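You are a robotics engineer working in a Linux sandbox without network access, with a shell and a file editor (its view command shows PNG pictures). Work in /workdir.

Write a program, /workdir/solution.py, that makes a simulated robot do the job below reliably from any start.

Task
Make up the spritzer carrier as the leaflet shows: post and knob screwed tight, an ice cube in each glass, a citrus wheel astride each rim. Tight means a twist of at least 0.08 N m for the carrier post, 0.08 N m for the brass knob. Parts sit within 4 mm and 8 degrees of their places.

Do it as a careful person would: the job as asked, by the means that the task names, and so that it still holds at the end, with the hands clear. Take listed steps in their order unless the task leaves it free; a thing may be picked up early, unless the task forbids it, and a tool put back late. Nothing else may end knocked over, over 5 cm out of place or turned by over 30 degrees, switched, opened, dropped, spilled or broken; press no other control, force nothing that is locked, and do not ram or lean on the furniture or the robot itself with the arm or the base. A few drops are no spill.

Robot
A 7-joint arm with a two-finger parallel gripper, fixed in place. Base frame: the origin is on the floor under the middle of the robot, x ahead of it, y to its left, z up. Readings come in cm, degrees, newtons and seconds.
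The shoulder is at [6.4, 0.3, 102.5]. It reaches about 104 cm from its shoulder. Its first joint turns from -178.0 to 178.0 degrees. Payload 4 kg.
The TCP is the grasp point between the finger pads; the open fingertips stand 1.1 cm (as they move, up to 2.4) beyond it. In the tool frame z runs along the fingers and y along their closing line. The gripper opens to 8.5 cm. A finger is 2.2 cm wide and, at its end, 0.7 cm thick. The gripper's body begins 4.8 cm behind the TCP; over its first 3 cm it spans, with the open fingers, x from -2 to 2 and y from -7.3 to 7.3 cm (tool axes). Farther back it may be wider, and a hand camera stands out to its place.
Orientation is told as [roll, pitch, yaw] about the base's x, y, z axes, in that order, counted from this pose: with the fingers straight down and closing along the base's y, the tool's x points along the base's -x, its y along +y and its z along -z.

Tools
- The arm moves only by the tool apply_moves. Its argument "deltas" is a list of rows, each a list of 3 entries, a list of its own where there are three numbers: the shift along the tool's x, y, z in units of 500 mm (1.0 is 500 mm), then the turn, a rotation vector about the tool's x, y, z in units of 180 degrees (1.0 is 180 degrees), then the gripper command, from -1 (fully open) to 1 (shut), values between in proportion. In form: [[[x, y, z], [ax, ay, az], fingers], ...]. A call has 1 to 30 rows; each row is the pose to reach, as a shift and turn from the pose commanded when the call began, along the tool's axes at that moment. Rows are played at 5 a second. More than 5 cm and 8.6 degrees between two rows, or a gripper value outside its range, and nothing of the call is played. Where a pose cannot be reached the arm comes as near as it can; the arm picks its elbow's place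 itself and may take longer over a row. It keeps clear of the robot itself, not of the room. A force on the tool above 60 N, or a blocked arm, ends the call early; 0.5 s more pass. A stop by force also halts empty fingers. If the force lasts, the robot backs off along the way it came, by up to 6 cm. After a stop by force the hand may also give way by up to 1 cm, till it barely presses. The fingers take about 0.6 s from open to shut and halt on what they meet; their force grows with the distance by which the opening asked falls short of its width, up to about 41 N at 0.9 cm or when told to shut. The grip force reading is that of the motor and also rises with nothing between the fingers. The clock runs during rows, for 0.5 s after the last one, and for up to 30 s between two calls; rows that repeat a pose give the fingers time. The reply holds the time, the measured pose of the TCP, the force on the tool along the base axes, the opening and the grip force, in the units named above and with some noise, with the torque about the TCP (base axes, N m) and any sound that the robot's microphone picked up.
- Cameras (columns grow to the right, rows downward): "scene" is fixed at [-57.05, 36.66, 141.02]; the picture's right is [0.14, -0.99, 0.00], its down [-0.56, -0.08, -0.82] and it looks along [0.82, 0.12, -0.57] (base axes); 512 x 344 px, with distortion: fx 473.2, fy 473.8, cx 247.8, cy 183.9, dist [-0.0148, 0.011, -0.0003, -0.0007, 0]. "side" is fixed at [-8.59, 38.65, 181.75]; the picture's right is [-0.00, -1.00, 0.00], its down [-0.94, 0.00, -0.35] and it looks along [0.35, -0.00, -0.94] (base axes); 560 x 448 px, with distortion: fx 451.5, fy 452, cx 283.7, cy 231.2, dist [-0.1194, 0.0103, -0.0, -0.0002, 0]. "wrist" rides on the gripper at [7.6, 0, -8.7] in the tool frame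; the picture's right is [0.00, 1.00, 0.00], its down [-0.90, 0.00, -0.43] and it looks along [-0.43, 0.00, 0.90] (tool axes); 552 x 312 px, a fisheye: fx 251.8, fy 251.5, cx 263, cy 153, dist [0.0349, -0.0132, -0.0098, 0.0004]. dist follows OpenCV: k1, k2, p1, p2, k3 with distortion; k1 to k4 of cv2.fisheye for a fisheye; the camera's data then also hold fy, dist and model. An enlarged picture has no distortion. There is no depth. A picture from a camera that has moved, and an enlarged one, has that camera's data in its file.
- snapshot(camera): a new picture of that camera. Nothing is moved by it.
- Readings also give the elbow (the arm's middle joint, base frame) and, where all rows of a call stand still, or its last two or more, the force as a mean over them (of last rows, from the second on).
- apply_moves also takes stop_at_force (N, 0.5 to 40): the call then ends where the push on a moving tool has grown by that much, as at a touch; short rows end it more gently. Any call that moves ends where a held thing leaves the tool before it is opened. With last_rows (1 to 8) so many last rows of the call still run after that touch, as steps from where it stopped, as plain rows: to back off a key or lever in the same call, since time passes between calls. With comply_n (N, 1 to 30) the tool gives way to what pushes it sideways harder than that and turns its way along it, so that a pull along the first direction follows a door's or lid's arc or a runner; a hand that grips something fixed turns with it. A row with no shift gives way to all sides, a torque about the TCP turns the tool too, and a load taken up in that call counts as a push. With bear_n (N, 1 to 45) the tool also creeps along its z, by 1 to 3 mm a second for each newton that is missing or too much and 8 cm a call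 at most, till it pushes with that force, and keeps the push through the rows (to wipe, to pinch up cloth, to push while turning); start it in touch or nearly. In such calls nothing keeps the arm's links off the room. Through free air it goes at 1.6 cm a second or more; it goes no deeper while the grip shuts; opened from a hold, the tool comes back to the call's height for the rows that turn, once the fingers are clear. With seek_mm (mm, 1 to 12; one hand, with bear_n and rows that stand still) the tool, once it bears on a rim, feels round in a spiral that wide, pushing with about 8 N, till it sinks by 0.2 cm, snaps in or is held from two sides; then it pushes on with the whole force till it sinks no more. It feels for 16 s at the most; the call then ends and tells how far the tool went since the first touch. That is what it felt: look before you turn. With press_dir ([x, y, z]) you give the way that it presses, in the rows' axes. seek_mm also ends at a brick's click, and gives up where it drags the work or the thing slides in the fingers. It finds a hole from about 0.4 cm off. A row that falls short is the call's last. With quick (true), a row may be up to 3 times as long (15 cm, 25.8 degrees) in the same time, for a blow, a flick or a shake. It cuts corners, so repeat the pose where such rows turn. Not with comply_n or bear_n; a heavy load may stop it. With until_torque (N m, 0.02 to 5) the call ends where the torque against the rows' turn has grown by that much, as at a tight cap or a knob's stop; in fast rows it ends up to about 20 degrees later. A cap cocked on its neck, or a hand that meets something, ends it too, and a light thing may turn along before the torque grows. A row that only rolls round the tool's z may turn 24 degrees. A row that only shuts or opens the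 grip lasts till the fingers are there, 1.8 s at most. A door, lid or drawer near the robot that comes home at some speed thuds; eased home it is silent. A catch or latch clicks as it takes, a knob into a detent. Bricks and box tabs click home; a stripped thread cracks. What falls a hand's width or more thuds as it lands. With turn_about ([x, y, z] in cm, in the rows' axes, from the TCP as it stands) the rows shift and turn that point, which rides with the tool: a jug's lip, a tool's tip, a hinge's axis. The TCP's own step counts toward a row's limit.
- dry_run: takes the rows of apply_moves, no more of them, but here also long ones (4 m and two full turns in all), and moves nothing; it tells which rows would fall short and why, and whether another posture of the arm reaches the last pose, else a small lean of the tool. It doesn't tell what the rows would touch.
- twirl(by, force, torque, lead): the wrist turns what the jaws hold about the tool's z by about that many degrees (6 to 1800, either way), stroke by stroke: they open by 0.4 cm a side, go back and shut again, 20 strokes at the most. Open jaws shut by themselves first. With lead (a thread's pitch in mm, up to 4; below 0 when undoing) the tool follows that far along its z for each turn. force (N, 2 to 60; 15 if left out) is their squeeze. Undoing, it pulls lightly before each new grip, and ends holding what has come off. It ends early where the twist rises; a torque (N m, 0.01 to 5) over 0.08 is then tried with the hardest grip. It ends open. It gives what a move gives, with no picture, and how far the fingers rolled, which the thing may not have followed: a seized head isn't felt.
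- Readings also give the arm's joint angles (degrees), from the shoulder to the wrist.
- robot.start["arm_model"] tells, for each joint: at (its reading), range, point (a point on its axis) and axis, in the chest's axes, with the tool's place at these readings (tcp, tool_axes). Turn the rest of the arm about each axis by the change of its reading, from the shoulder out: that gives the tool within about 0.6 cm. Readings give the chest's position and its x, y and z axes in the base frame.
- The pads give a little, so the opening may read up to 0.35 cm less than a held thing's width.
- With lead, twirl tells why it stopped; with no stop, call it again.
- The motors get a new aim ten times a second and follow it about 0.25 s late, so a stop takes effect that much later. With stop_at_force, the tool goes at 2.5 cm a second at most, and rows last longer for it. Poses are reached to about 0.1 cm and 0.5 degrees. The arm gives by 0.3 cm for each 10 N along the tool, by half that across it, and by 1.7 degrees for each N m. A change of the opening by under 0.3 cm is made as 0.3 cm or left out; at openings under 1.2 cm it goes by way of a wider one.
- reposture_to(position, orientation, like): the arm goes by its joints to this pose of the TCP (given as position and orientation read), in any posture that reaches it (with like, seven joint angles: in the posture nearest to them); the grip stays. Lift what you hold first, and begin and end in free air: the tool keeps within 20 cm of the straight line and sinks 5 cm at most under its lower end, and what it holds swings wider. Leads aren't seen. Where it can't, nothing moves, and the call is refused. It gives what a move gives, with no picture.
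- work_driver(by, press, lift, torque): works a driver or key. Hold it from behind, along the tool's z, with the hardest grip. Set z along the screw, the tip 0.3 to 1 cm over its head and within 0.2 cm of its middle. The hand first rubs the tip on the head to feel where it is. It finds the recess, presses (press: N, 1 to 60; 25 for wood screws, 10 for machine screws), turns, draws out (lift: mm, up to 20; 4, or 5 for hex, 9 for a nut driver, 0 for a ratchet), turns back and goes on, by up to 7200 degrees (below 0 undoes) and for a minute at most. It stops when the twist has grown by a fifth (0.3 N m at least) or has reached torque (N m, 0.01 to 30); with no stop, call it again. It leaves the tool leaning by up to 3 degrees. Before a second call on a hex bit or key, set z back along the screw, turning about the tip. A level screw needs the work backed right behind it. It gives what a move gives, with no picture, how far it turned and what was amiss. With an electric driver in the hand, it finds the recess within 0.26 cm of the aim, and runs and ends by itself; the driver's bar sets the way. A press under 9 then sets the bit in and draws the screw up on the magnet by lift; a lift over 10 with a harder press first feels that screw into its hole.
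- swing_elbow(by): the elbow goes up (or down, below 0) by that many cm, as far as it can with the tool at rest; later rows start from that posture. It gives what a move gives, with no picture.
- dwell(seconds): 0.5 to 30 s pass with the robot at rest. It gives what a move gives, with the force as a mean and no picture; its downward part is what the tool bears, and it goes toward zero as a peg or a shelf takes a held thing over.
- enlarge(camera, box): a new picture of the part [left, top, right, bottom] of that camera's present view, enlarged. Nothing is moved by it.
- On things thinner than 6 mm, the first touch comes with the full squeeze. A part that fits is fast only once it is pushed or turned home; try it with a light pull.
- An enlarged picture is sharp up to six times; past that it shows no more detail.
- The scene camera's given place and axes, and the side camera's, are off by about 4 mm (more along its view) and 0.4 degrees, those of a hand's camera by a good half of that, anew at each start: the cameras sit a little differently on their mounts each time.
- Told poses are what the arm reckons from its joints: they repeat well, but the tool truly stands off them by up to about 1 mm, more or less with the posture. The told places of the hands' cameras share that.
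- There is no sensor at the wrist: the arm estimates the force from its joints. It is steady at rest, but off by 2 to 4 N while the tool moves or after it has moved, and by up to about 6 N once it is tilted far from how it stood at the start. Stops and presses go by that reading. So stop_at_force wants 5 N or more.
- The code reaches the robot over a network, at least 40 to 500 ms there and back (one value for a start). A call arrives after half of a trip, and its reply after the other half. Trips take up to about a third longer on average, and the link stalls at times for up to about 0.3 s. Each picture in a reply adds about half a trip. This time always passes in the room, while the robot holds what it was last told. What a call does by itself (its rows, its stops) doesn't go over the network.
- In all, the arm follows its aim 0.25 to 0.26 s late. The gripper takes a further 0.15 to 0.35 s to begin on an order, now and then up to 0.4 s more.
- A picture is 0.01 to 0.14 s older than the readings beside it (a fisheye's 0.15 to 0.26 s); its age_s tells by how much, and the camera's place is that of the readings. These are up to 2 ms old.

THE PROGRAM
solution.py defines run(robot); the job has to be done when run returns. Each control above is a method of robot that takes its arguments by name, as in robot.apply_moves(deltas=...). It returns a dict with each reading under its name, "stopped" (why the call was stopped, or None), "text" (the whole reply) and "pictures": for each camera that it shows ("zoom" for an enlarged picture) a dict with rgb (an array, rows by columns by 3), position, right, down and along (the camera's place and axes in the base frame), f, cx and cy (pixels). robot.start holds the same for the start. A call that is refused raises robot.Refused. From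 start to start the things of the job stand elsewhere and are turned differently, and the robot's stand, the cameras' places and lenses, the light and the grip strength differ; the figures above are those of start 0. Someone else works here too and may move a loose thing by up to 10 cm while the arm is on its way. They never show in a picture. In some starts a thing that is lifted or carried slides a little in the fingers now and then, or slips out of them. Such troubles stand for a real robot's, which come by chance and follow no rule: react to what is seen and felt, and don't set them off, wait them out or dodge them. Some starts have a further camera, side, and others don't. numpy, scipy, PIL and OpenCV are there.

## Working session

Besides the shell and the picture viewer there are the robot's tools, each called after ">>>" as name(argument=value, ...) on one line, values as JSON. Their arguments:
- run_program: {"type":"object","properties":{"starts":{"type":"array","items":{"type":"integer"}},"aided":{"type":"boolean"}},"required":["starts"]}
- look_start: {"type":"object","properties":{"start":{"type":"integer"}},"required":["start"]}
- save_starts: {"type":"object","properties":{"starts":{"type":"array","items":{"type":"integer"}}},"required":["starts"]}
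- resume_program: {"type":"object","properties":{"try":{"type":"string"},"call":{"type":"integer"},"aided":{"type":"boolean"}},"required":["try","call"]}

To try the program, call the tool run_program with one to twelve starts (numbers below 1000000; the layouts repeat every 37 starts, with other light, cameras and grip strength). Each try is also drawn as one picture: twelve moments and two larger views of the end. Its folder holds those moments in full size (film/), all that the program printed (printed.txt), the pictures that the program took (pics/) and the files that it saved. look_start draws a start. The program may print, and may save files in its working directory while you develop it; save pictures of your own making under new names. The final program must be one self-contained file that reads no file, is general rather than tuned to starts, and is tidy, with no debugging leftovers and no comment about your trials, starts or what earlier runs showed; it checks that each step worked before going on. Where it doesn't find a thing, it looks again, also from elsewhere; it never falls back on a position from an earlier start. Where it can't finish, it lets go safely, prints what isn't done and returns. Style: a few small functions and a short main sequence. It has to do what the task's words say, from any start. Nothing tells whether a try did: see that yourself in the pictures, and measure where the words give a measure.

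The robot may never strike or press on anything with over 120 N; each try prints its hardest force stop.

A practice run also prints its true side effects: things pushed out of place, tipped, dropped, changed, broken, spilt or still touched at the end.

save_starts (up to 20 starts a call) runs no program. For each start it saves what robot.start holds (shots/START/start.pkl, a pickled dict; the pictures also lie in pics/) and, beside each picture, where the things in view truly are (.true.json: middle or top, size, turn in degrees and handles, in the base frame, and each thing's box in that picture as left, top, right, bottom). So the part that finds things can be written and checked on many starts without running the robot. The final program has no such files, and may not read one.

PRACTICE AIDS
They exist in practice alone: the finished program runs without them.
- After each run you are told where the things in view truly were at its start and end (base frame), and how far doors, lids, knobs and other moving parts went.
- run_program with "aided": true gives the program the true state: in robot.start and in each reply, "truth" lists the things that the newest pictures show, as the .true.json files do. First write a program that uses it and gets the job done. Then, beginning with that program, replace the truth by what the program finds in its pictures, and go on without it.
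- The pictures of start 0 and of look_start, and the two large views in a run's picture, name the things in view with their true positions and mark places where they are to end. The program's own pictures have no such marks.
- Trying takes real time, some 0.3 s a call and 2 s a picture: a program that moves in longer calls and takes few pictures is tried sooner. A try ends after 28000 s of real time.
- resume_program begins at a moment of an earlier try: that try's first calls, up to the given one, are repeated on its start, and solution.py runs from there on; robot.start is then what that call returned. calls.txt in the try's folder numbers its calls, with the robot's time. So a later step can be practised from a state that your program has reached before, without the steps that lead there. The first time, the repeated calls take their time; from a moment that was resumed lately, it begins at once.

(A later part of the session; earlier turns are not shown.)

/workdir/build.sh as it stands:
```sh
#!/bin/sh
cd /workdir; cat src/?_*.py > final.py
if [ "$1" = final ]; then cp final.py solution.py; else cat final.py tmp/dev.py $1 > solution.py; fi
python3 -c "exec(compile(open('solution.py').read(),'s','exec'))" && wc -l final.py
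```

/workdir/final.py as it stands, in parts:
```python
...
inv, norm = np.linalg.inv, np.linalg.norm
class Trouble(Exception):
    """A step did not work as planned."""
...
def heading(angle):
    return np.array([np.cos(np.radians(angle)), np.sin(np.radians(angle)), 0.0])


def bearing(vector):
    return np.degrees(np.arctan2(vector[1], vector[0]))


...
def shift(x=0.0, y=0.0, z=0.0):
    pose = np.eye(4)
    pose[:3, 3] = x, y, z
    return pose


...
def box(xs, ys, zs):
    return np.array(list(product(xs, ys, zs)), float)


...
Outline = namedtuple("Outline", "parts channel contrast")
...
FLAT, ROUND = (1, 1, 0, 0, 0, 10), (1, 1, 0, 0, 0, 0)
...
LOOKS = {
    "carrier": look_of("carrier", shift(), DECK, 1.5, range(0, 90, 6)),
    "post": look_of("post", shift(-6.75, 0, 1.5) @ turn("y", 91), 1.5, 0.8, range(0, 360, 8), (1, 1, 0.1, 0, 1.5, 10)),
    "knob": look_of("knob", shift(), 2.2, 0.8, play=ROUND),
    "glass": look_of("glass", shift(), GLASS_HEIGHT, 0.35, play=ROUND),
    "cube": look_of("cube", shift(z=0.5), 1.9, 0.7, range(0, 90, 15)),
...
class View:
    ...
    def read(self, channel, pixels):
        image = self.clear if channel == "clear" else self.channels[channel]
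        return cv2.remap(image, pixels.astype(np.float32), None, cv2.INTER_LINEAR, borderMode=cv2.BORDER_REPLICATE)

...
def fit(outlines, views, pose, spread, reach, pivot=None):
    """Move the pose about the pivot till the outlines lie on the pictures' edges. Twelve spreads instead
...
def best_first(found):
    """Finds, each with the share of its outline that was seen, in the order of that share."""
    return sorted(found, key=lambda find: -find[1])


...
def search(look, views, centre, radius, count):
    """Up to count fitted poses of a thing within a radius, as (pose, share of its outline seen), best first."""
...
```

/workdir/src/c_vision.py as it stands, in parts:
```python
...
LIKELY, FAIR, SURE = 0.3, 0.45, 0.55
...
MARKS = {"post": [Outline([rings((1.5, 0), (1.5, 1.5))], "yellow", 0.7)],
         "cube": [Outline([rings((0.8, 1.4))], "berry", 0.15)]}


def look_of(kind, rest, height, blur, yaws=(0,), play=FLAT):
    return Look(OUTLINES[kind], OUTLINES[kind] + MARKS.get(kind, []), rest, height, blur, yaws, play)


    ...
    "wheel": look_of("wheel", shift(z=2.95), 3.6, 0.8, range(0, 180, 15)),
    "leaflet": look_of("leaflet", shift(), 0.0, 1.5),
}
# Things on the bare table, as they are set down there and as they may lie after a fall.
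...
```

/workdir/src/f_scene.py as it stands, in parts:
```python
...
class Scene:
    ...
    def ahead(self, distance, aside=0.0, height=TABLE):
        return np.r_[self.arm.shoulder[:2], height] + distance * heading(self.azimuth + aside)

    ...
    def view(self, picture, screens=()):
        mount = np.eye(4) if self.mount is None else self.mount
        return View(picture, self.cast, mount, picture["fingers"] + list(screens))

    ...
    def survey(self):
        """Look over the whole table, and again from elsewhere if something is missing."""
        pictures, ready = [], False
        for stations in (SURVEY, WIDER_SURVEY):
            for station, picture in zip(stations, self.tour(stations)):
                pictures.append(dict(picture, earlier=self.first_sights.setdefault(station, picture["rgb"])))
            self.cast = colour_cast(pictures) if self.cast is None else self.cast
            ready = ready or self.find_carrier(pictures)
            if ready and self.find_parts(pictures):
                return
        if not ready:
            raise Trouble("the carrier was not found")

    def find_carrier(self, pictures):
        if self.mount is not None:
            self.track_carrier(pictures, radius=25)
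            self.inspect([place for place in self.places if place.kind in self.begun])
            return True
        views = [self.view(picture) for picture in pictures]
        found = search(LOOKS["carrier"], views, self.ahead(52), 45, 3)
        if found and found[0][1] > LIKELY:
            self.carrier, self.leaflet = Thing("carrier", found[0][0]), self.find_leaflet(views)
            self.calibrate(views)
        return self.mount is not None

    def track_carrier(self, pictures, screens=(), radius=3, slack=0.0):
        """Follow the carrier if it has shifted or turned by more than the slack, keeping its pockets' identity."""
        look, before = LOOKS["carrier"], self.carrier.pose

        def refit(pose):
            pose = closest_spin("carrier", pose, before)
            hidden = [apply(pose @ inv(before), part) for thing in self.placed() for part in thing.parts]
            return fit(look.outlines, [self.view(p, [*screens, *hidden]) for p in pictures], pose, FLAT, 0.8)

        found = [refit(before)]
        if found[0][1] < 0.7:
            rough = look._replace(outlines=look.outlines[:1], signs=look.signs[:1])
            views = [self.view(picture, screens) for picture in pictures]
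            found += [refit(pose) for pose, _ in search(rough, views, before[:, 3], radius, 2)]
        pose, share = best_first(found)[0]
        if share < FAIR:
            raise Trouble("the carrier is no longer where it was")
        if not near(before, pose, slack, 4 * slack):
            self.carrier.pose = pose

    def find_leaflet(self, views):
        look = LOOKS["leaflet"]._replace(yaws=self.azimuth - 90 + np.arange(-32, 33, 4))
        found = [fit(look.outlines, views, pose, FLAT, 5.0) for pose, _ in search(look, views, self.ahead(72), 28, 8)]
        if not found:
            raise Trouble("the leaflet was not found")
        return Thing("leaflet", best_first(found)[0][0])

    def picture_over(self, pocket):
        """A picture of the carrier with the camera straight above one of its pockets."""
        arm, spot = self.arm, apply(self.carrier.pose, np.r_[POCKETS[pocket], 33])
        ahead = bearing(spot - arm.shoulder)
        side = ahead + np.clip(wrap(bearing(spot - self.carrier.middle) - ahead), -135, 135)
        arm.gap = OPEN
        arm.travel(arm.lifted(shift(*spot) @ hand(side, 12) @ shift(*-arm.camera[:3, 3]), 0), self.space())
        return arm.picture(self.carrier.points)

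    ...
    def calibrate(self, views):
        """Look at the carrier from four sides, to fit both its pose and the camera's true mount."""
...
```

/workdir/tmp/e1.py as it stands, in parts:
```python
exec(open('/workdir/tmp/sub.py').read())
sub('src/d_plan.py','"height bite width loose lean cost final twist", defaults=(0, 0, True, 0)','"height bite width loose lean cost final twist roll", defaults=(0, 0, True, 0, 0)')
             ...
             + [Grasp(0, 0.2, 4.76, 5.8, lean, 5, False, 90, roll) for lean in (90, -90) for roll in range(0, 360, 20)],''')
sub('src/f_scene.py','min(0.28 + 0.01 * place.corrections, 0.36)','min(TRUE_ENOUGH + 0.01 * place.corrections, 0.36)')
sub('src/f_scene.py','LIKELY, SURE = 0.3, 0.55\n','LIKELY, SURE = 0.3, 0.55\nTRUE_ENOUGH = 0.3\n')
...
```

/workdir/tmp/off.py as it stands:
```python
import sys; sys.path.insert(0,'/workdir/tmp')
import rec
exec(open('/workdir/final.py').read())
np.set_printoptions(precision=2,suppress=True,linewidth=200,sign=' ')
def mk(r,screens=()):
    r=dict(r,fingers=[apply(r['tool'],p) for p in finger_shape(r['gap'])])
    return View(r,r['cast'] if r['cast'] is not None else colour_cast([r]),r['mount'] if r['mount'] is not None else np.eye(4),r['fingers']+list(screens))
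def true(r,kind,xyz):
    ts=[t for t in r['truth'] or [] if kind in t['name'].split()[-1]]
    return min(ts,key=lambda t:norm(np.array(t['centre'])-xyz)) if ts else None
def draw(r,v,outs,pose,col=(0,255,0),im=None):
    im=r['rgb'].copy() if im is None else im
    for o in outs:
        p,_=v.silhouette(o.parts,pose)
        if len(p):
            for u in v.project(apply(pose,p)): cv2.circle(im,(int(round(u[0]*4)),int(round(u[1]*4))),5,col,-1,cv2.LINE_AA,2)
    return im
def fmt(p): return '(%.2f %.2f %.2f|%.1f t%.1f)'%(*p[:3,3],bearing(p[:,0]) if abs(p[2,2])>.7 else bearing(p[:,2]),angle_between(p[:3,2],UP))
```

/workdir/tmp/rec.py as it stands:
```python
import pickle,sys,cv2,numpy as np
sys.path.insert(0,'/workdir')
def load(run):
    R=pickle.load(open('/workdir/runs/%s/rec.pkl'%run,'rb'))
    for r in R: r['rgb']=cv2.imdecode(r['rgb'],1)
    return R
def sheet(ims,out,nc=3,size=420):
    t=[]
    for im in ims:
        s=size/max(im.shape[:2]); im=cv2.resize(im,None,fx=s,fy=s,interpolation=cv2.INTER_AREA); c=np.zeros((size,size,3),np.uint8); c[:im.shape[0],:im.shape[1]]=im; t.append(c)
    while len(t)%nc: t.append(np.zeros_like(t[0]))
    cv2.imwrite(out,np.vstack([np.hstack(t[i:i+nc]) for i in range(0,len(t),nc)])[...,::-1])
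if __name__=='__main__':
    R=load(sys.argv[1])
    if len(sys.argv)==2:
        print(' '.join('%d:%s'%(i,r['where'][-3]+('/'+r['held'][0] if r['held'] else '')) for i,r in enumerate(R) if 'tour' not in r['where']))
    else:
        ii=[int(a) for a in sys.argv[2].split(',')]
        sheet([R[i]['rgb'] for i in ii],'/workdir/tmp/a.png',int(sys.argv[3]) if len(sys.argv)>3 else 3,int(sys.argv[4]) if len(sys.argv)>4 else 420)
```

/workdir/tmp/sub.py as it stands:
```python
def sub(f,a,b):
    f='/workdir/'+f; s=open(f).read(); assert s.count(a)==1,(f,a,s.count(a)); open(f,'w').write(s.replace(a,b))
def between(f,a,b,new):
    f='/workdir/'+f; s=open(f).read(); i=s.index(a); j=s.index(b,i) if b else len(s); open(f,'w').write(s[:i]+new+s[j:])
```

View /workdir/tmp/a.png

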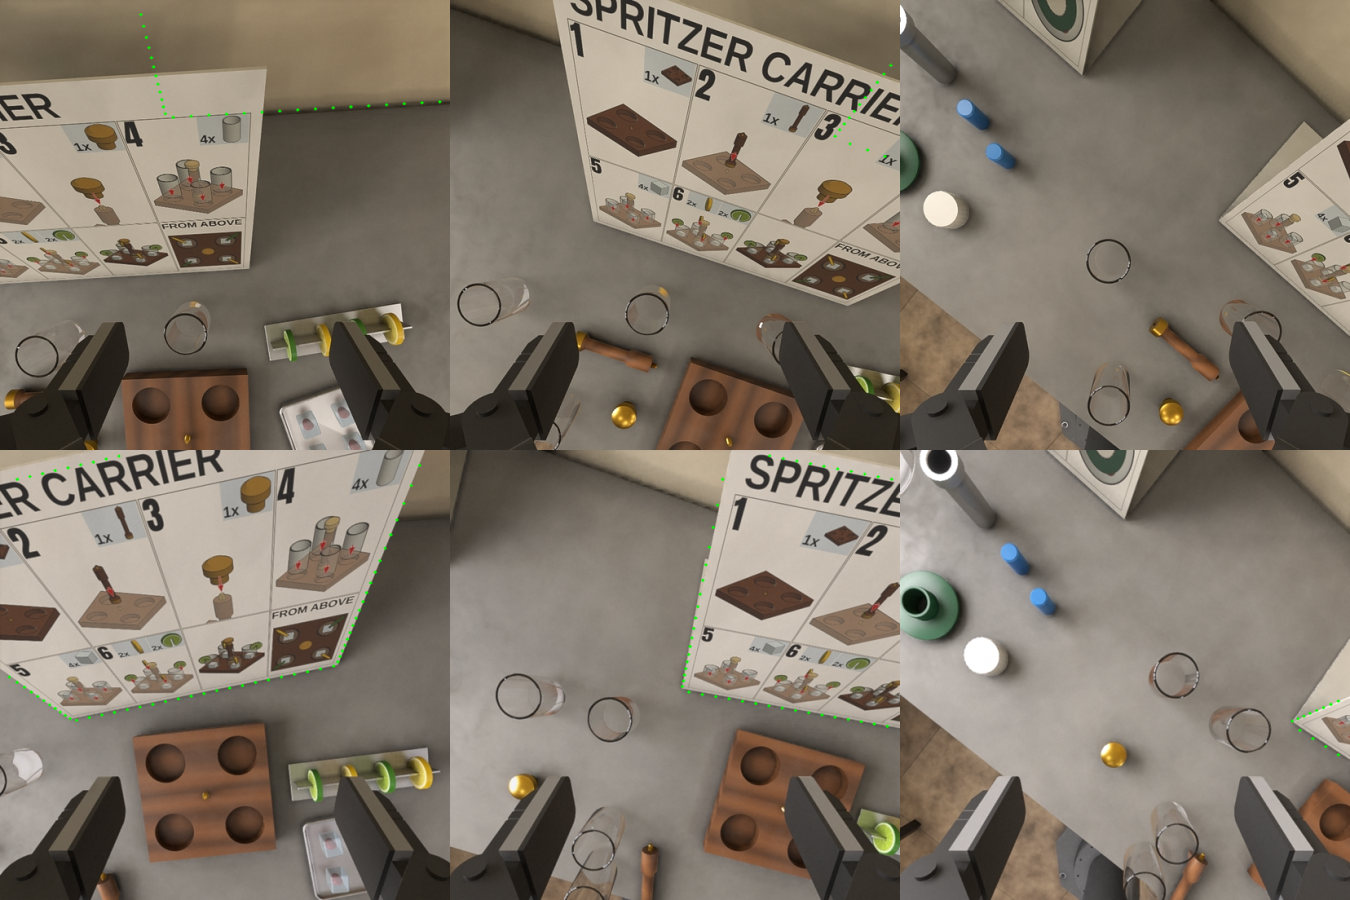

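```bash
cd /workdir && cat > tmp/leaf.py <<'E'
exec(open('/workdir/tmp/off.py').read())
import glob,os,time,re,types
seen={}
for d in sorted(glob.glob('/workdir/runs/0[2-6]*_start*'),reverse=True):
    s=int(d.split('start')[1])
    if s not in seen and os.path.exists(d+'/rec.pkl') and os.path.exists(d+'/log.txt') and open(d+'/log.txt').read(8).startswith('survey'): seen[s]=d
for s,d in list(sorted(seen.items()))[int(sys.argv[1])::2]:
    R=rec.load(os.path.basename(d))
    if len(R)<13: continue
    late=R[12]; az=bearing(R[0]['tool'][:3,3]-[6.4,.3,0]); c=np.array([6.4,.3,74])+72*heading(az)
    V=[mk(dict(r,cast=late['cast'],mount=None)) for r in R[:7]]
    o=[];res=[]
    for depth,blur in ((14.8,1.5),(3,1.5),(5,2.5),(2,1.0)):
        look = LOOKS["leaflet"]._replace(yaws=az - 90 + np.arange(-32, 33, 2),signs=[Outline([box((-21,21),(0,depth),(0,))],'light',.4)],blur=blur)
        F=search(look,V,c,28,8); G=best_first(F+[fit(look.outlines,V,p,FLAT,5.0) for p,_ in F]); res.append((F[0],G[0]))
    b=best_first([g for f,g in res])[0]
    print(s,fmt(b[0]),'%.2f'%b[1],*['| %.1f %.2f %.1f %.2f'%(norm((f[0]-b[0])[:3,3]),f[1],norm((g[0]-b[0])[:3,3]),g[1]) for f,g in res],flush=True)
E
(python3 tmp/leaf.py 0 > tmp/w0.txt 2>&1 &  python3 tmp/leaf.py 1 > tmp/w1.txt 2>&1; wait); sort -n tmp/w0.txt tmp/w1.txt
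```

```text
1 (57.88 59.11 74.00|-47.7 t0.0) 0.92 | 1.1 0.49 0.0 0.91 | 0.0 0.92 0.0 0.92 | 0.0 0.92 0.0 0.92 | 0.0 0.92 0.0 0.92
2 (53.80 47.01 74.00|-36.3 t0.0) 0.70 | 0.0 0.69 0.0 0.70 | 0.0 0.69 0.0 0.70 | 7.6 0.26 7.6 0.26 | 0.0 0.68 0.0 0.70
3 (46.59 51.92 74.00|-45.4 t0.0) 0.56 | 0.0 0.55 0.0 0.55 | 0.0 0.56 0.0 0.56 | 35.6 0.34 36.5 0.42 | 0.0 0.55 0.0 0.55
4 (59.24 45.55 74.00|-47.2 t0.0) 0.87 | 0.0 0.86 0.0 0.87 | 0.0 0.86 0.0 0.87 | 8.2 0.39 29.8 0.42 | 0.0 0.85 0.0 0.87
5 (63.37 49.86 74.00|-46.2 t0.0) 0.88 | 0.0 0.88 0.0 0.88 | 0.0 0.88 0.0 0.88 | 0.0 0.88 0.0 0.88 | 0.0 0.88 0.0 0.88
6 (45.92 60.36 74.00|-45.4 t0.0) 0.77 | 0.0 0.68 0.0 0.77 | 0.0 0.76 0.0 0.77 | 26.0 0.35 26.0 0.35 | 0.0 0.76 0.0 0.77
7 (59.71 46.41 74.00|-45.5 t0.0) 0.88 | 0.0 0.88 0.0 0.88 | 0.0 0.88 0.0 0.88 | 19.3 0.28 19.3 0.28 | 0.0 0.88 0.0 0.88
9 (48.68 62.78 74.00|-48.2 t0.0) 0.75 | 0.0 0.75 0.0 0.75 | 0.0 0.74 0.0 0.75 | 0.0 0.74 0.0 0.75 | 0.0 0.74 0.0 0.75
38 (57.82 59.40 74.00|-47.3 t0.0) 0.89 | 0.0 0.89 0.0 0.89 | 0.0 0.89 0.0 0.89 | 0.0 0.89 0.0 0.89 | 0.0 0.89 0.0 0.89
45 (57.68 47.52 74.00|-45.1 t0.0) 0.93 | 0.0 0.93 0.0 0.93 | 0.0 0.93 0.0 0.93 | 24.7 0.42 35.7 0.64 | 0.0 0.93 0.0 0.93
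54 (52.26 52.77 74.00|-47.0 t0.0) 0.86 | 0.0 0.85 0.0 0.86 | 0.0 0.85 0.0 0.86 | 10.3 0.23 30.7 0.29 | 0.0 0.85 0.0 0.86
59 (55.90 56.96 74.00|-44.0 t0.0) 0.89 | 0.0 0.89 0.0 0.89 | 0.0 0.89 0.0 0.89 | 0.0 0.87 0.0 0.88 | 0.0 0.88 0.0 0.88
61 (49.94 62.12 74.00|-42.4 t0.0) 0.93 | 0.0 0.93 0.0 0.93 | 0.0 0.93 0.0 0.93 | 0.0 0.93 0.0 0.93 | 0.0 0.93 0.0 0.93
63 (49.42 56.77 74.00|-45.2 t0.0) 0.81 | 0.0 0.81 0.0 0.81 | 0.0 0.81 0.0 0.81 | 11.2 0.50 11.2 0.50 | 0.0 0.81 0.0 0.81
66 (57.95 45.51 74.00|-49.1 t0.0) 0.85 | 1.1 0.53 0.0 0.85 | 0.0 0.85 0.0 0.85 | 20.9 0.27 20.9 0.27 | 0.0 0.85 0.0 0.85
67 (54.21 65.51 74.00|-45.1 t0.0) 0.75 | 11.1 0.46 10.3 0.49 | 0.0 0.72 0.0 0.75 | 8.0 0.39 10.3 0.49 | 0.0 0.74 0.0 0.75
84 (61.58 49.47 74.00|-45.1 t0.0) 0.76 | 0.0 0.76 0.0 0.76 | 0.0 0.76 0.0 0.76 | 0.0 0.74 0.0 0.76 | 0.0 0.76 0.0 0.76
85 (57.65 54.71 74.00|-45.2 t0.0) 0.86 | 0.0 0.86 0.0 0.86 | 0.0 0.85 0.0 0.85 | 24.2 0.28 11.7 0.33 | 0.0 0.85 0.0 0.85
86 (56.13 57.63 74.00|-44.7 t0.0) 0.69 | 0.0 0.68 0.0 0.68 | 0.0 0.69 0.0 0.69 | 11.1 0.53 11.1 0.53 | 0.0 0.69 0.0 0.69
87 (53.40 59.31 74.00|-45.8 t0.0) 0.87 | 0.0 0.87 0.0 0.87 | 0.0 0.87 0.0 0.87 | 0.0 0.87 0.0 0.87 | 0.0 0.87 0.0 0.87
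88 (52.50 52.03 74.00|-46.0 t0.0) 0.87 | 0.0 0.87 0.0 0.87 | 0.0 0.87 0.0 0.87 | 24.7 0.42 24.7 0.42 | 0.0 0.87 0.0 0.87
89 (60.99 50.17 74.00|-44.6 t0.0) 0.82 | 0.0 0.81 0.0 0.82 | 0.0 0.81 0.0 0.82 | 7.6 0.35 7.6 0.35 | 0.0 0.80 0.0 0.82
90 (61.13 51.23 74.00|-45.0 t0.0) 0.82 | 0.0 0.82 0.0 0.82 | 0.0 0.82 0.0 0.82 | 10.3 0.40 10.4 0.42 | 0.0 0.82 0.0 0.82
92 (40.31 53.98 74.00|-45.3 t0.0) 0.91 | 38.7 0.48 38.7 0.49 | 0.0 0.91 0.0 0.91 | 38.7 0.48 38.7 0.48 | 0.0 0.91 0.0 0.91
111 (43.43 54.61 74.00|-45.3 t0.0) 0.77 | 10.9 0.48 10.9 0.48 | 0.0 0.77 0.0 0.77 | 41.0 0.36 41.0 0.36 | 0.2 0.71 0.2 0.71
112 (58.07 59.89 74.00|-47.6 t0.0) 0.56 | 0.0 0.56 0.0 0.56 | 0.0 0.56 0.0 0.56 | 0.0 0.56 0.0 0.56 | 0.0 0.56 0.0 0.56
113 (53.89 46.84 74.00|-37.3 t0.0) 0.70 | 0.0 0.70 0.0 0.70 | 0.0 0.70 0.0 0.70 | 8.6 0.25 8.6 0.25 | 0.0 0.70 0.0 0.70
114 (46.62 51.86 74.00|-46.3 t0.0) 0.83 | 0.0 0.81 0.0 0.81 | 0.0 0.81 0.0 0.81 | 35.6 0.40 35.6 0.44 | 0.0 0.83 0.0 0.83
115 (59.04 45.69 74.00|-47.3 t0.0) 0.77 | 0.0 0.77 0.0 0.77 | 0.0 0.77 0.0 0.77 | 7.5 0.40 7.5 0.40 | 0.0 0.77 0.0 0.77
116 (63.37 50.06 74.00|-46.1 t0.0) 0.77 | 0.0 0.77 0.0 0.77 | 0.0 0.77 0.0 0.77 | 0.0 0.75 0.0 0.77 | 0.0 0.77 0.0 0.77
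117 (45.55 60.37 74.00|-45.3 t0.0) 0.76 | 9.2 0.39 10.2 0.47 | 0.0 0.76 0.0 0.76 | 21.6 0.29 31.8 0.29 | 0.0 0.76 0.0 0.76
118 (59.75 46.98 74.00|-45.1 t0.0) 0.95 | 0.0 0.95 0.0 0.95 | 0.0 0.95 0.0 0.95 | 30.8 0.28 30.5 0.36 | 0.0 0.95 0.0 0.95
120 (48.69 62.71 74.00|-48.2 t0.0) 0.93 | 0.0 0.93 0.0 0.93 | 0.0 0.93 0.0 0.93 | 7.1 0.35 11.2 0.50 | 0.0 0.93 0.0 0.93
130 (56.98 55.75 74.00|-45.2 t0.0) 0.82 | 0.0 0.81 0.0 0.81 | 0.0 0.81 0.0 0.81 | 0.0 0.81 0.0 0.81 | 0.0 0.82 0.0 0.82
131 (60.81 51.09 74.00|-45.1 t0.0) 0.81 | 0.0 0.81 0.0 0.81 | 0.0 0.81 0.0 0.81 | 0.0 0.81 0.0 0.81 | 0.0 0.81 0.0 0.81
132 (48.14 57.10 74.00|-44.1 t0.0) 0.84 | 0.0 0.84 0.0 0.84 | 0.0 0.84 0.0 0.84 | 1.2 0.33 0.0 0.83 | 0.0 0.84 0.0 0.84
134 (62.95 50.01 74.00|-42.2 t0.0) 0.71 | 0.0 0.70 0.0 0.71 | 0.0 0.70 0.0 0.71 | 0.0 0.70 0.0 0.71 | 0.0 0.70 0.0 0.71
136 (57.71 54.28 74.00|-45.5 t0.0) 0.87 | 0.0 0.86 0.0 0.87 | 0.0 0.87 0.0 0.87 | 0.0 0.87 0.0 0.87 | 0.0 0.87 0.0 0.87
138 (62.00 48.28 74.00|-42.9 t0.0) 0.88 | 0.0 0.87 0.0 0.88 | 0.0 0.87 0.0 0.88 | 7.7 0.31 9.5 0.39 | 0.0 0.88 0.0 0.88
139 (57.22 52.58 74.00|-38.0 t0.0) 0.92 | 0.0 0.91 0.0 0.92 | 0.0 0.91 0.0 0.92 | 6.9 0.26 19.5 0.28 | 0.0 0.91 0.0 0.92
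142 (48.93 50.28 74.00|-45.3 t0.0) 0.81 | 0.0 0.81 0.0 0.81 | 0.0 0.81 0.0 0.81 | 32.5 0.51 32.5 0.51 | 0.0 0.80 0.0 0.80
143 (43.13 54.45 74.00|-44.8 t0.0) 0.83 | 0.0 0.82 0.0 0.82 | 0.0 0.81 0.0 0.82 | 27.9 0.22 10.7 0.39 | 0.0 0.81 0.0 0.83
144 (52.27 54.31 74.00|-45.7 t0.0) 0.92 | 0.0 0.92 0.0 0.92 | 0.0 0.92 0.0 0.92 | 11.0 0.37 11.0 0.37 | 0.0 0.92 0.0 0.92
145 (47.07 61.10 74.00|-54.4 t0.0) 0.94 | 0.0 0.94 0.0 0.94 | 0.0 0.94 0.0 0.94 | 20.6 0.32 20.6 0.32 | 0.0 0.94 0.0 0.94
146 (60.08 51.00 74.00|-47.7 t0.0) 0.95 | 0.0 0.95 0.0 0.95 | 0.0 0.95 0.0 0.95 | 0.0 0.95 0.0 0.95 | 0.0 0.95 0.0 0.95
147 (47.65 63.01 74.00|-41.8 t0.0) 0.86 | 0.0 0.86 0.0 0.86 | 0.0 0.86 0.0 0.86 | 21.2 0.39 21.2 0.41 | 0.0 0.85 0.0 0.86
```

```bash
cd /workdir && python3 - <<'E'
exec(open('tmp/sub.py').read())
f='src/f_scene.py'
between(f,"""        views = [self.view(picture) for picture in pictures]
        found = search(LOOKS["carrier"]""","    def track_carrier","""        views = [self.view(picture) for picture in pictures]
        facing = LOOKS["leaflet"]._replace(yaws=self.azimuth - 90 + np.arange(-32, 33, 2))
        found = (search(LOOKS["carrier"], views, self.ahead(52), 45, 3)[:1]
                 + search(facing, views, self.ahead(72), 28, 8)[:1])
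        poses = [pose for pose, share in found if share > LIKELY]
        if len(poses) == 2:
            self.carrier, self.leaflet = map(Thing, ("carrier", "leaflet"), poses)
            self.calibrate(views)
        return self.mount is not None

""")
between(f,"    def find_leaflet","    def picture_over","")
sub(f,'raise Trouble("the carrier was not found")','raise Trouble("the carrier or its leaflet was not found")')
f='src/c_vision.py'
sub(f,"""    "leaflet": look_of("leaflet", shift(), 0.0, 1.5),
""","""    "leaflet": look_of("leaflet", shift(), 0.0, 1.5)._replace(signs=[LEAFLET_FOOT]),
""")
sub(f,""""berry", 0.15)]}
""",""""berry", 0.15)]}
LEAFLET_FOOT = Outline([box((-21, 21), (0, 3), (0,))], "light", 0.4)
""")
E
./build.sh; sed -n '/def find_carrier/,/def track_carrier/p' src/f_scene.py
```

```text
1495 final.py
    def find_carrier(self, pictures):
        if self.mount is not None:
            self.track_carrier(pictures, radius=25)
            self.inspect([place for place in self.places if place.kind in self.begun])
            return True
        views = [self.view(picture) for picture in pictures]
        facing = LOOKS["leaflet"]._replace(yaws=self.azimuth - 90 + np.arange(-32, 33, 2))
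        found = (search(LOOKS["carrier"], views, self.ahead(52), 45, 3)[:1]
                 + search(facing, views, self.ahead(72), 28, 8)[:1])
        poses = [pose for pose, share in found if share > LIKELY]
        if len(poses) == 2:
            self.carrier, self.leaflet = map(Thing, ("carrier", "leaflet"), poses)
            self.calibrate(views)
        return self.mount is not None

    def track_carrier(self, pictures, screens=(), radius=3, slack=0.0):
```

>>> run_program(starts=[138,145,113,92])

```text
start 138: the program ran to its end; ended at 930 s after 300 calls; force stops 0; side effects: none; picture: runs/069_start138/film.png
truly, at the start (base frame, cm): spritzer carrier middle [37.0, 30.1, 76.0], turned 46.0 degrees; spritzer glass middle [21.8, 48.5, 78.2], turned -140.0 degrees; berry ice cube middle [50.6, 15.3, 75.9], turned -42.0 degrees; lime wheel middle [63.3, 29.2, 76.9], turned 58.0 degrees; spritzer glass middle [27.1, 64.9, 78.2], turned 23.0 degrees; berry ice cube middle [55.4, 11.8, 75.9], turned -38.0 degrees; lemon wheel middle [67.7, 26.4, 76.9], turned 58.0 degrees; spritzer glass middle [50.1, 42.1, 78.2], turned 178.0 degrees; berry ice cube middle [54.1, 20.2, 75.9], turned -34.0 degrees; lime wheel middle [72.1, 23.7, 76.9], turned 58.0 degrees; spritzer glass middle [28.0, 80.0, 78.2], turned 90.0 degrees; berry ice cube middle [59.0, 16.6, 75.9], turned -30.0 degrees; lemon wheel middle [76.5, 20.9, 76.9], turned 58.0 degrees; carrier post middle [35.7, 51.4, 75.4], turned -54.0 degrees; brass knob middle [45.1, 54.5, 75.6], turned -141.0 degrees; ice dish middle [54.8, 16.0, 74.6], turned -36.0 degrees
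truly, at the end (base frame, cm): spritzer carrier middle [37.0, 30.1, 76.0], turned 40.0 degrees; spritzer glass middle [37.7, 37.7, 79.4], turned -99.0 degrees; berry ice cube middle [29.5, 30.8, 77.5], turned 41.0 degrees; lime wheel middle [37.8, 40.5, 83.0], turned 86.0 degrees; spritzer glass middle [29.4, 30.8, 79.4], turned -57.0 degrees; berry ice cube middle [44.6, 29.4, 77.5], turned 130.0 degrees; lemon wheel middle [47.3, 29.3, 83.0], turned -5.0 degrees; spritzer glass middle [44.7, 29.5, 79.4], turned -142.0 degrees; berry ice cube middle [36.5, 22.5, 77.5], turned -50.0 degrees; lime wheel middle [36.2, 19.9, 83.0], turned -95.0 degrees; spritzer glass middle [36.5, 22.5, 79.4], turned 145.0 degrees; berry ice cube middle [37.7, 37.7, 77.5], turned -139.0 degrees; lemon wheel middle [26.8, 30.9, 83.0], turned -4.0 degrees; carrier post middle [37.0, 30.1, 83.6], turned 121.0 degrees; brass knob middle [37.0, 30.1, 91.0], turned -22.0 degrees; ice dish middle [54.8, 16.0, 74.6], turned -36.0 degrees
14 done 391 s  [] c 0.03/-1 c 0.02/1 c 0.07/-0 c 0.06/0 w 0.04/1 w 0.08/0 w 0.09/-0 w 0.06/-0

start 145: the program ran to its end; ended at 1087 s after 413 calls; force stops 0; side effects: none; picture: runs/069_start145/film.png
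truly, at the start (base frame, cm): spritzer carrier middle [44.8, 41.4, 76.0], turned -48.0 degrees; spritzer glass middle [32.1, 56.2, 78.2], turned -119.0 degrees; berry ice cube middle [49.4, 16.9, 75.9], turned -61.0 degrees; lime wheel middle [63.2, 32.8, 76.9], turned 28.0 degrees; spritzer glass middle [7.0, 58.7, 78.2], turned 65.0 degrees; berry ice cube middle [52.9, 12.0, 75.9], turned -57.0 degrees; lemon wheel middle [65.6, 28.2, 76.9], turned 28.0 degrees; spritzer glass middle [18.0, 72.9, 78.2], turned 143.0 degrees; berry ice cube middle [54.3, 20.3, 75.9], turned -53.0 degrees; lime wheel middle [68.1, 23.6, 76.9], turned 28.0 degrees; spritzer glass middle [26.1, 30.3, 78.2], turned -57.0 degrees; berry ice cube middle [57.8, 15.4, 75.9], turned -49.0 degrees; lemon wheel middle [70.5, 19.0, 76.9], turned 28.0 degrees; carrier post middle [20.6, 54.6, 75.4], turned 129.0 degrees; brass knob middle [18.1, 42.2, 75.6], turned 42.0 degrees
truly, at the end (base frame, cm): spritzer carrier middle [44.7, 41.4, 76.0], turned -59.0 degrees; spritzer glass middle [52.1, 39.7, 79.4], turned -91.0 degrees; berry ice cube middle [52.2, 39.6, 77.5], turned -55.0 degrees; lime wheel middle [54.8, 39.1, 83.0], turned -14.0 degrees; spritzer glass middle [46.6, 48.8, 79.4], turned -175.0 degrees; berry ice cube middle [46.6, 48.8, 77.5], turned -62.0 degrees; lemon wheel middle [47.3, 51.4, 83.0], turned 76.0 degrees; spritzer glass middle [42.9, 34.1, 79.4], turned 99.0 degrees; berry ice cube middle [37.4, 43.2, 77.5], turned -58.0 degrees; lime wheel middle [34.7, 43.9, 83.0], turned 167.0 degrees; spritzer glass middle [37.4, 43.4, 79.4], turned 64.0 degrees; berry ice cube middle [43.0, 34.0, 77.5], turned 31.0 degrees; lemon wheel middle [42.2, 31.6, 83.0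], turned -104.0 degrees; carrier post middle [44.7, 41.4, 83.6], turned 151.0 degrees; brass knob middle [44.7, 41.4, 91.0], turned 163.0 degrees; leaflet middle [55.0, 66.4, 87.3], turned -54.0 degrees
14 done 471 s  ['seek', 'shake_ice', 'shake_ice', 'shake_ice', 'shake_ice', 'shake_ice', 'shake_ice'] c 0.16/1 c 0.14/0 c 0.05/4 c 0.05/-3 w 0.11/1 w 0.14/0 w 0.10/-0 w 0.13/0

start 113: the program ran to its end; ended at 1017 s after 382 calls; force stops 0; side effects: none; picture: runs/069_start113/film.png
truly, at the start (base frame, cm): spritzer carrier middle [42.7, 36.3, 76.0], turned -43.0 degrees; spritzer glass middle [16.7, 45.8, 78.2], turned -53.0 degrees; berry ice cube middle [45.7, 11.4, 75.9], turned -43.0 degrees; lime wheel middle [54.6, 25.0, 76.9], turned 48.0 degrees; spritzer glass middle [18.2, 68.0, 78.2], turned 40.0 degrees; berry ice cube middle [50.5, 7.8, 75.9], turned -39.0 degrees; lemon wheel middle [58.5, 21.5, 76.9], turned 48.0 degrees; spritzer glass middle [26.9, 60.2, 78.2], turned -33.0 degrees; berry ice cube middle [49.3, 16.2, 75.9], turned -35.0 degrees; lime wheel middle [62.4, 18.1, 76.9], turned 48.0 degrees; spritzer glass middle [11.8, 39.4, 78.2], turned 48.0 degrees; berry ice cube middle [54.1, 12.6, 75.9], turned -31.0 degrees; lemon wheel middle [66.3, 14.6, 76.9], turned 48.0 degrees; carrier post middle [18.1, 34.4, 75.2], turned 156.0 degrees; brass knob middle [9.0, 57.4, 75.6], turned -120.0 degrees; ice dish middle [49.9, 12.0, 74.6], turned -37.0 degrees
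truly, at the end (base frame, cm): spritzer carrier middle [42.8, 36.3, 76.0], turned -43.0 degrees; spritzer glass middle [43.2, 28.6, 79.4], turned 55.0 degrees; berry ice cube middle [35.2, 35.9, 77.5], turned 50.0 degrees; lime wheel middle [53.2, 36.8, 83.0], turned 3.0 degrees; spritzer glass middle [42.5, 43.9, 79.4], turned -63.0 degrees; berry ice cube middle [43.3, 28.7, 77.5], turned 137.0 degrees; lemon wheel middle [42.2, 46.5, 83.0], turned 92.0 degrees; spritzer glass middle [50.5, 36.7, 79.4], turned -75.0 degrees; berry ice cube middle [42.4, 43.9, 77.5], turned 50.0 degrees; lime wheel middle [32.4, 35.7, 83.0], turned -178.0 degrees; spritzer glass middle [35.1, 36.0, 79.4], turned 179.0 degrees; berry ice cube middle [50.3, 36.6, 77.5], turned 47.0 degrees; lemon wheel middle [43.2, 26.0, 83.0], turned -87.0 degrees; carrier post middle [42.8, 36.3, 83.6], turned 105.0 degrees; brass knob middle [42.8, 36.3, 91.0], turned 6.0 degrees; leaflet middle [59.7, 54.5, 87.3], turned -37.0 degrees
14 done 450 s  ['glass:sight the glass is no longer where it was', 'shake_ice'] c 0.05/3 c 0.20/0 c 0.10/1 c 0.05/2 w 0.15/-0 w 0.08/1 w 0.02/0 w 0.16/-0

start 92: the program ran to its end; ended at 1398 s after 490 calls; force stops 0; side effects: none; picture: runs/069_start92/film.png
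truly, at the start (base frame, cm): spritzer carrier middle [28.9, 28.7, 76.0], turned -136.0 degrees; spritzer glass middle [27.7, 53.1, 78.2], turned 164.0 degrees; berry ice cube middle [39.8, 10.0, 75.9], turned -35.0 degrees; lime wheel middle [50.6, 26.7, 76.9], turned 51.0 degrees; spritzer glass middle [6.8, 44.6, 78.2], turned -165.0 degrees; berry ice cube middle [45.0, 7.1, 75.9], turned -31.0 degrees; lemon wheel middle [54.6, 23.4, 76.9], turned 51.0 degrees; spritzer glass middle [43.1, 40.3, 78.2], turned -139.0 degrees; berry ice cube middle [42.7, 15.2, 75.9], turned -27.0 degrees; lime wheel middle [58.6, 20.1, 76.9], turned 51.0 degrees; spritzer glass middle [8.5, 64.2, 78.2], turned -6.0 degrees; berry ice cube middle [48.0, 12.3, 75.9], turned -23.0 degrees; lemon wheel middle [62.7, 16.9, 76.9], turned 51.0 degrees; carrier post middle [19.1, 48.7, 75.4], turned -46.0 degrees; brass knob middle [15.8, 39.3, 75.6], turned -82.0 degrees; garnish holder middle [56.6, 21.8, 75.8], turned -39.0 degrees
truly, at the end (base frame, cm): spritzer carrier middle [28.9, 28.7, 76.0], turned -136.0 degrees; spritzer glass middle [21.3, 28.8, 79.4], turned -159.0 degrees; berry ice cube middle [28.8, 21.0, 77.5], turned -136.0 degrees; lime wheel middle [29.0, 38.9, 83.0], turned 89.0 degrees; spritzer glass middle [29.1, 36.3, 79.4], turned -129.0 degrees; berry ice cube middle [21.5, 28.9, 77.5], turned -46.0 degrees; lemon wheel middle [39.1, 28.5, 83.0], turned -1.0 degrees; spritzer glass middle [36.5, 28.6, 79.4], turned 174.0 degrees; berry ice cube middle [36.4, 28.7, 77.5], turned -47.0 degrees; lime wheel middle [28.6, 18.3, 83.0], turned -91.0 degrees; spritzer glass middle [28.7, 20.9, 79.4], turned -52.0 degrees; berry ice cube middle [29.0, 36.2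, 77.5], turned -137.0 degrees; lemon wheel middle [18.6, 28.9, 83.0], turned 179.0 degrees; carrier post middle [28.9, 28.7, 83.6], turned 134.0 degrees; brass knob middle [28.9, 28.7, 91.0], turned 53.0 degrees; ice dish middle [43.9, 11.1, 74.6], turned -29.0 degrees
14 done 561 s  ['knob:fill the arm fell short', 'glass:close_on the glass is not in the fingers', 'shake_ice', 'shake_ice', 'shake_ice', 'shake_ice', 'shake_ice', 'turn_ice'] c 0.14/-1 c 0.26/1 c 0.10/0 c 0.20/-0 w 0.12/0 w 0.05/-0 w 0.01/0 w 0.09/0
```

```bash
cd /workdir && grep -n -B12 -A3 "TROUBLE" runs/069_start92/log.txt | cut -c1-250; python3 - <<'E'
import glob,re
o=[]
for f in sorted(glob.glob('runs/0[4-9]*/log.txt')):
    t=open(f).read(); y=re.findall(r'track_carrier \S* ?\([-\d.]+ [-\d.]+ 74.00\|([-\d.]+)',t); m=re.search(r'carrier \([-\d.]+ [-\d.]+ 74.00\|([-\d.]+)',t)
    if m and y: o.append('%s:%.0f'%(f.split('start')[1].split('/')[0],(float(y[-1])-float(m.group(1))+180)%360-180))
print(*o)
E
```

```text
107-  #74 swing_e  {'by': 30} t 346.1 r118 [28.86, 28.66, 92.39] F [-0.3, 2.4, 1.2] gap 5.52 0.0 q79,18,35,112,-13,53,95 ['out of reach, approached as far as the arm can: row 1']
108-  #75 twirl  {'by': 720, 'force': 30, 'torque': 0.2, 'lead': 1.25} t 413.6 r143 [28.85, 28.64, 92.22] F [-1.2, 3.1, 1.9] gap 5.57 0.1 q96,76,121,112,-62,112,36 ['fingers rolled: 661.0', 'strokes: 4']
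109-  #76 apply_m 19  t 418.2 r144 [28.82, 28.67, 92.22] F [-1.0, 2.6, 0.8] gap 5.57 0.0 q106,46,93,113,-48,76,135 
110-  #77 swing_e  {'by': 30} t 421.4 r145 [28.84, 28.66, 92.22] F [-0.9, 2.2, -1.1] gap 5.57 0.1 q74,17,30,112,-11,52,92 ['out of reach, approached as far as the arm can: row 1']
111-  #78 twirl  {'by': 720, 'force': 30, 'torque': 0.2, 'lead': 1.25} t 477.0 r171 [28.87, 28.67, 92.05] F [-0.7, 2.2, -1.0] gap 5.57 0.0 q97,25,62,113,-26,57,-129 ['fingers rolled: 643.0', 'strokes: 5', 'stopped: the twist at the wrist rose to the 
112-  #79 apply_m 7  t 479.9 r173 [28.85, 28.66, 101.05] F [-1.2, 3.5, 1.9] gap 5.52 0.2 q96,13,56,103,-12,69,-144 
113- #80 apply_m 30  t 481.8 r174 [28.77, 28.75, 100.86] F [-0.3, 2.3, -0.3] gap 8.52 0.1 q97,13,57,103,-12,68,-136 ["out of reach, approached as far as the arm can: row 2 (row 2: the arm would meet the robot's body; short by 0."]
114- #81 swing_e  {'by': 30} t 482.9 r175 [28.77, 28.75, 100.87] F [-0.2, 2.3, -0.3] gap 8.52 0.0 q97,13,57,103,-12,68,-136 ['out of reach, approached as far as the arm can: row 1']
115- #82 apply_m 29  t 484.4 r176 [28.79, 28.9, 100.67] F [0.0, 3.2, 0.4] gap 8.52 0.1 q97,14,57,104,-13,68,-128 ["out of reach, approached as far as the arm can: row 2 (row 2: the arm would meet the robot's body; short by 0."]
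116- #83 swing_e  {'by': 30} t 485.5 r176 [28.79, 28.89, 100.68] F [-0.2, 3.1, 0.5] gap 8.52 0.1 q97,14,57,104,-13,68,-128 ['out of reach, approached as far as the arm can: row 1']
117- #84 apply_m 28  t 486.9 r178 [28.78, 29.01, 100.51] F [-1.4, 2.7, 1.1] gap 8.52 0.1 q97,14,58,104,-14,67,-120 ["out of reach, approached as far as the arm can: row 2 (row 2: the arm would meet the robot's body; short by 0."]
118- #85 swing_e  {'by': 30} t 488.1 r178 [28.79, 29.0, 100.52] F [-1.3, 2.8, 1.1] gap 8.52 0.0 q97,14,58,104,-14,67,-120 ['out of reach, approached as far as the arm can: row 1']
119: TROUBLE in fill the arm fell short
120-Looking again: the arm fell short.
121-recover 
122- #86 apply_m 7  t 489.2 r178 [28.79, 29.0, 100.52] F [-1.4, 2.6, 1.1] gap 8.52 0.1 q97,14,58,104,-14,67,-120 ["out of reach, approached as far as the arm can: row 1 (row 1: the arm would meet the robot's body; short by 0."]
--
146- -> judge knob True True q0.94  off [-0.02  0.    0.1   0.    0.   -0.  ] 
147--> survey mount [-0.05 -0.1  -0.25 -0.32 -0.02  0.1 ] carrier (28.84 28.66 74.00|43.8 t0.0) cube(47.94 12.33 74.50|67.7 t0.0) cube(39.75 9.98 74.50|55.3 t0.0) cube(45.01 7.05 74.50|59.3 t0.0) cube(42.68 15.25 74.50|62.8 t0.0) lemon(54.53 23.45 76
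148-fill ==== glass (29.01 36.28 75.20|43.8 t0.0)
149- close_on glass (6.77 44.58 74.00|0.0 t0.0) cost 0.5 (6.7, 1.7, 5.8, 7.6, 0, 0.0, True, 0, 0)
150-  #106 apply_m 15  t 529.0 r199 [6.67, 44.54, 96.56] F [-0.4, 1.4, 3.5] gap 8.52 0.1 q94,22,7,93,-3,63,-85 
151-  #107 apply_m 4  t 530.7 r199 [6.79, 44.47, 89.91] F [-0.7, 2.4, 0.3] gap 8.52 0.1 q93,27,6,100,-3,52,-85 
152-  #108 pic28 [190, 55, 333, 198]
153-  -> sight 0.91 [  6.74  44.63  78.25] 
154-  #109 apply_m 2  t 533.1 r201 [6.74, 44.62, 88.43] F [0.1, 2.2, 1.7] gap 7.63 0.0 q94,28,8,100,-5,50,-84 
155-  #110 apply_m 15 {'stop_at_force': 6} t 537.0 r202 [6.76, 44.58, 80.93] F [0.3, 3.5, 0.5] gap 7.63 0.1 q93,36,6,105,-6,39,-82 
156-  #111 apply_m 5  t 539.8 r202 [6.74, 44.61, 80.98] F [0.4, 3.8, 0.8] gap 0.0 13.4 q93,36,6,105,-6,38,-82 
157-  #112 apply_m 5  t 542.5 r203 [6.74, 44.61, 80.98] F [0.3, 3.8, 0.6] gap 7.63 0.1 q93,36,6,105,-6,38,-82 
158:  TROUBLE in close_on the glass is not in the fingers
159-Looking again: the glass is not in the fingers.
160-recover 
161- #113 apply_m 7  t 544.7 r204 [6.76, 44.66, 90.03] F [-0.8, 0.6, 0.3] gap 7.63 0.1 q94,27,7,99,-4,53,-84 
85:-5 87:-1 54:-5 59:-6 61:-0 63:0 66:0 67:-4 84:-1 86:-2 88:-3 89:-3 90:0 92:0 112:-3 130:-5 131:-2 132:-2 134:-0 136:-1 111:-3 113:-1 114:-2 115:-7 116:-8 117:-5 118:-6 120:-7 138:-6 139:-0 142:-6 143:0 144:-5 145:-11 146:-4 147:-0 113:-0 138:-6 145:-11 92:-0
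```

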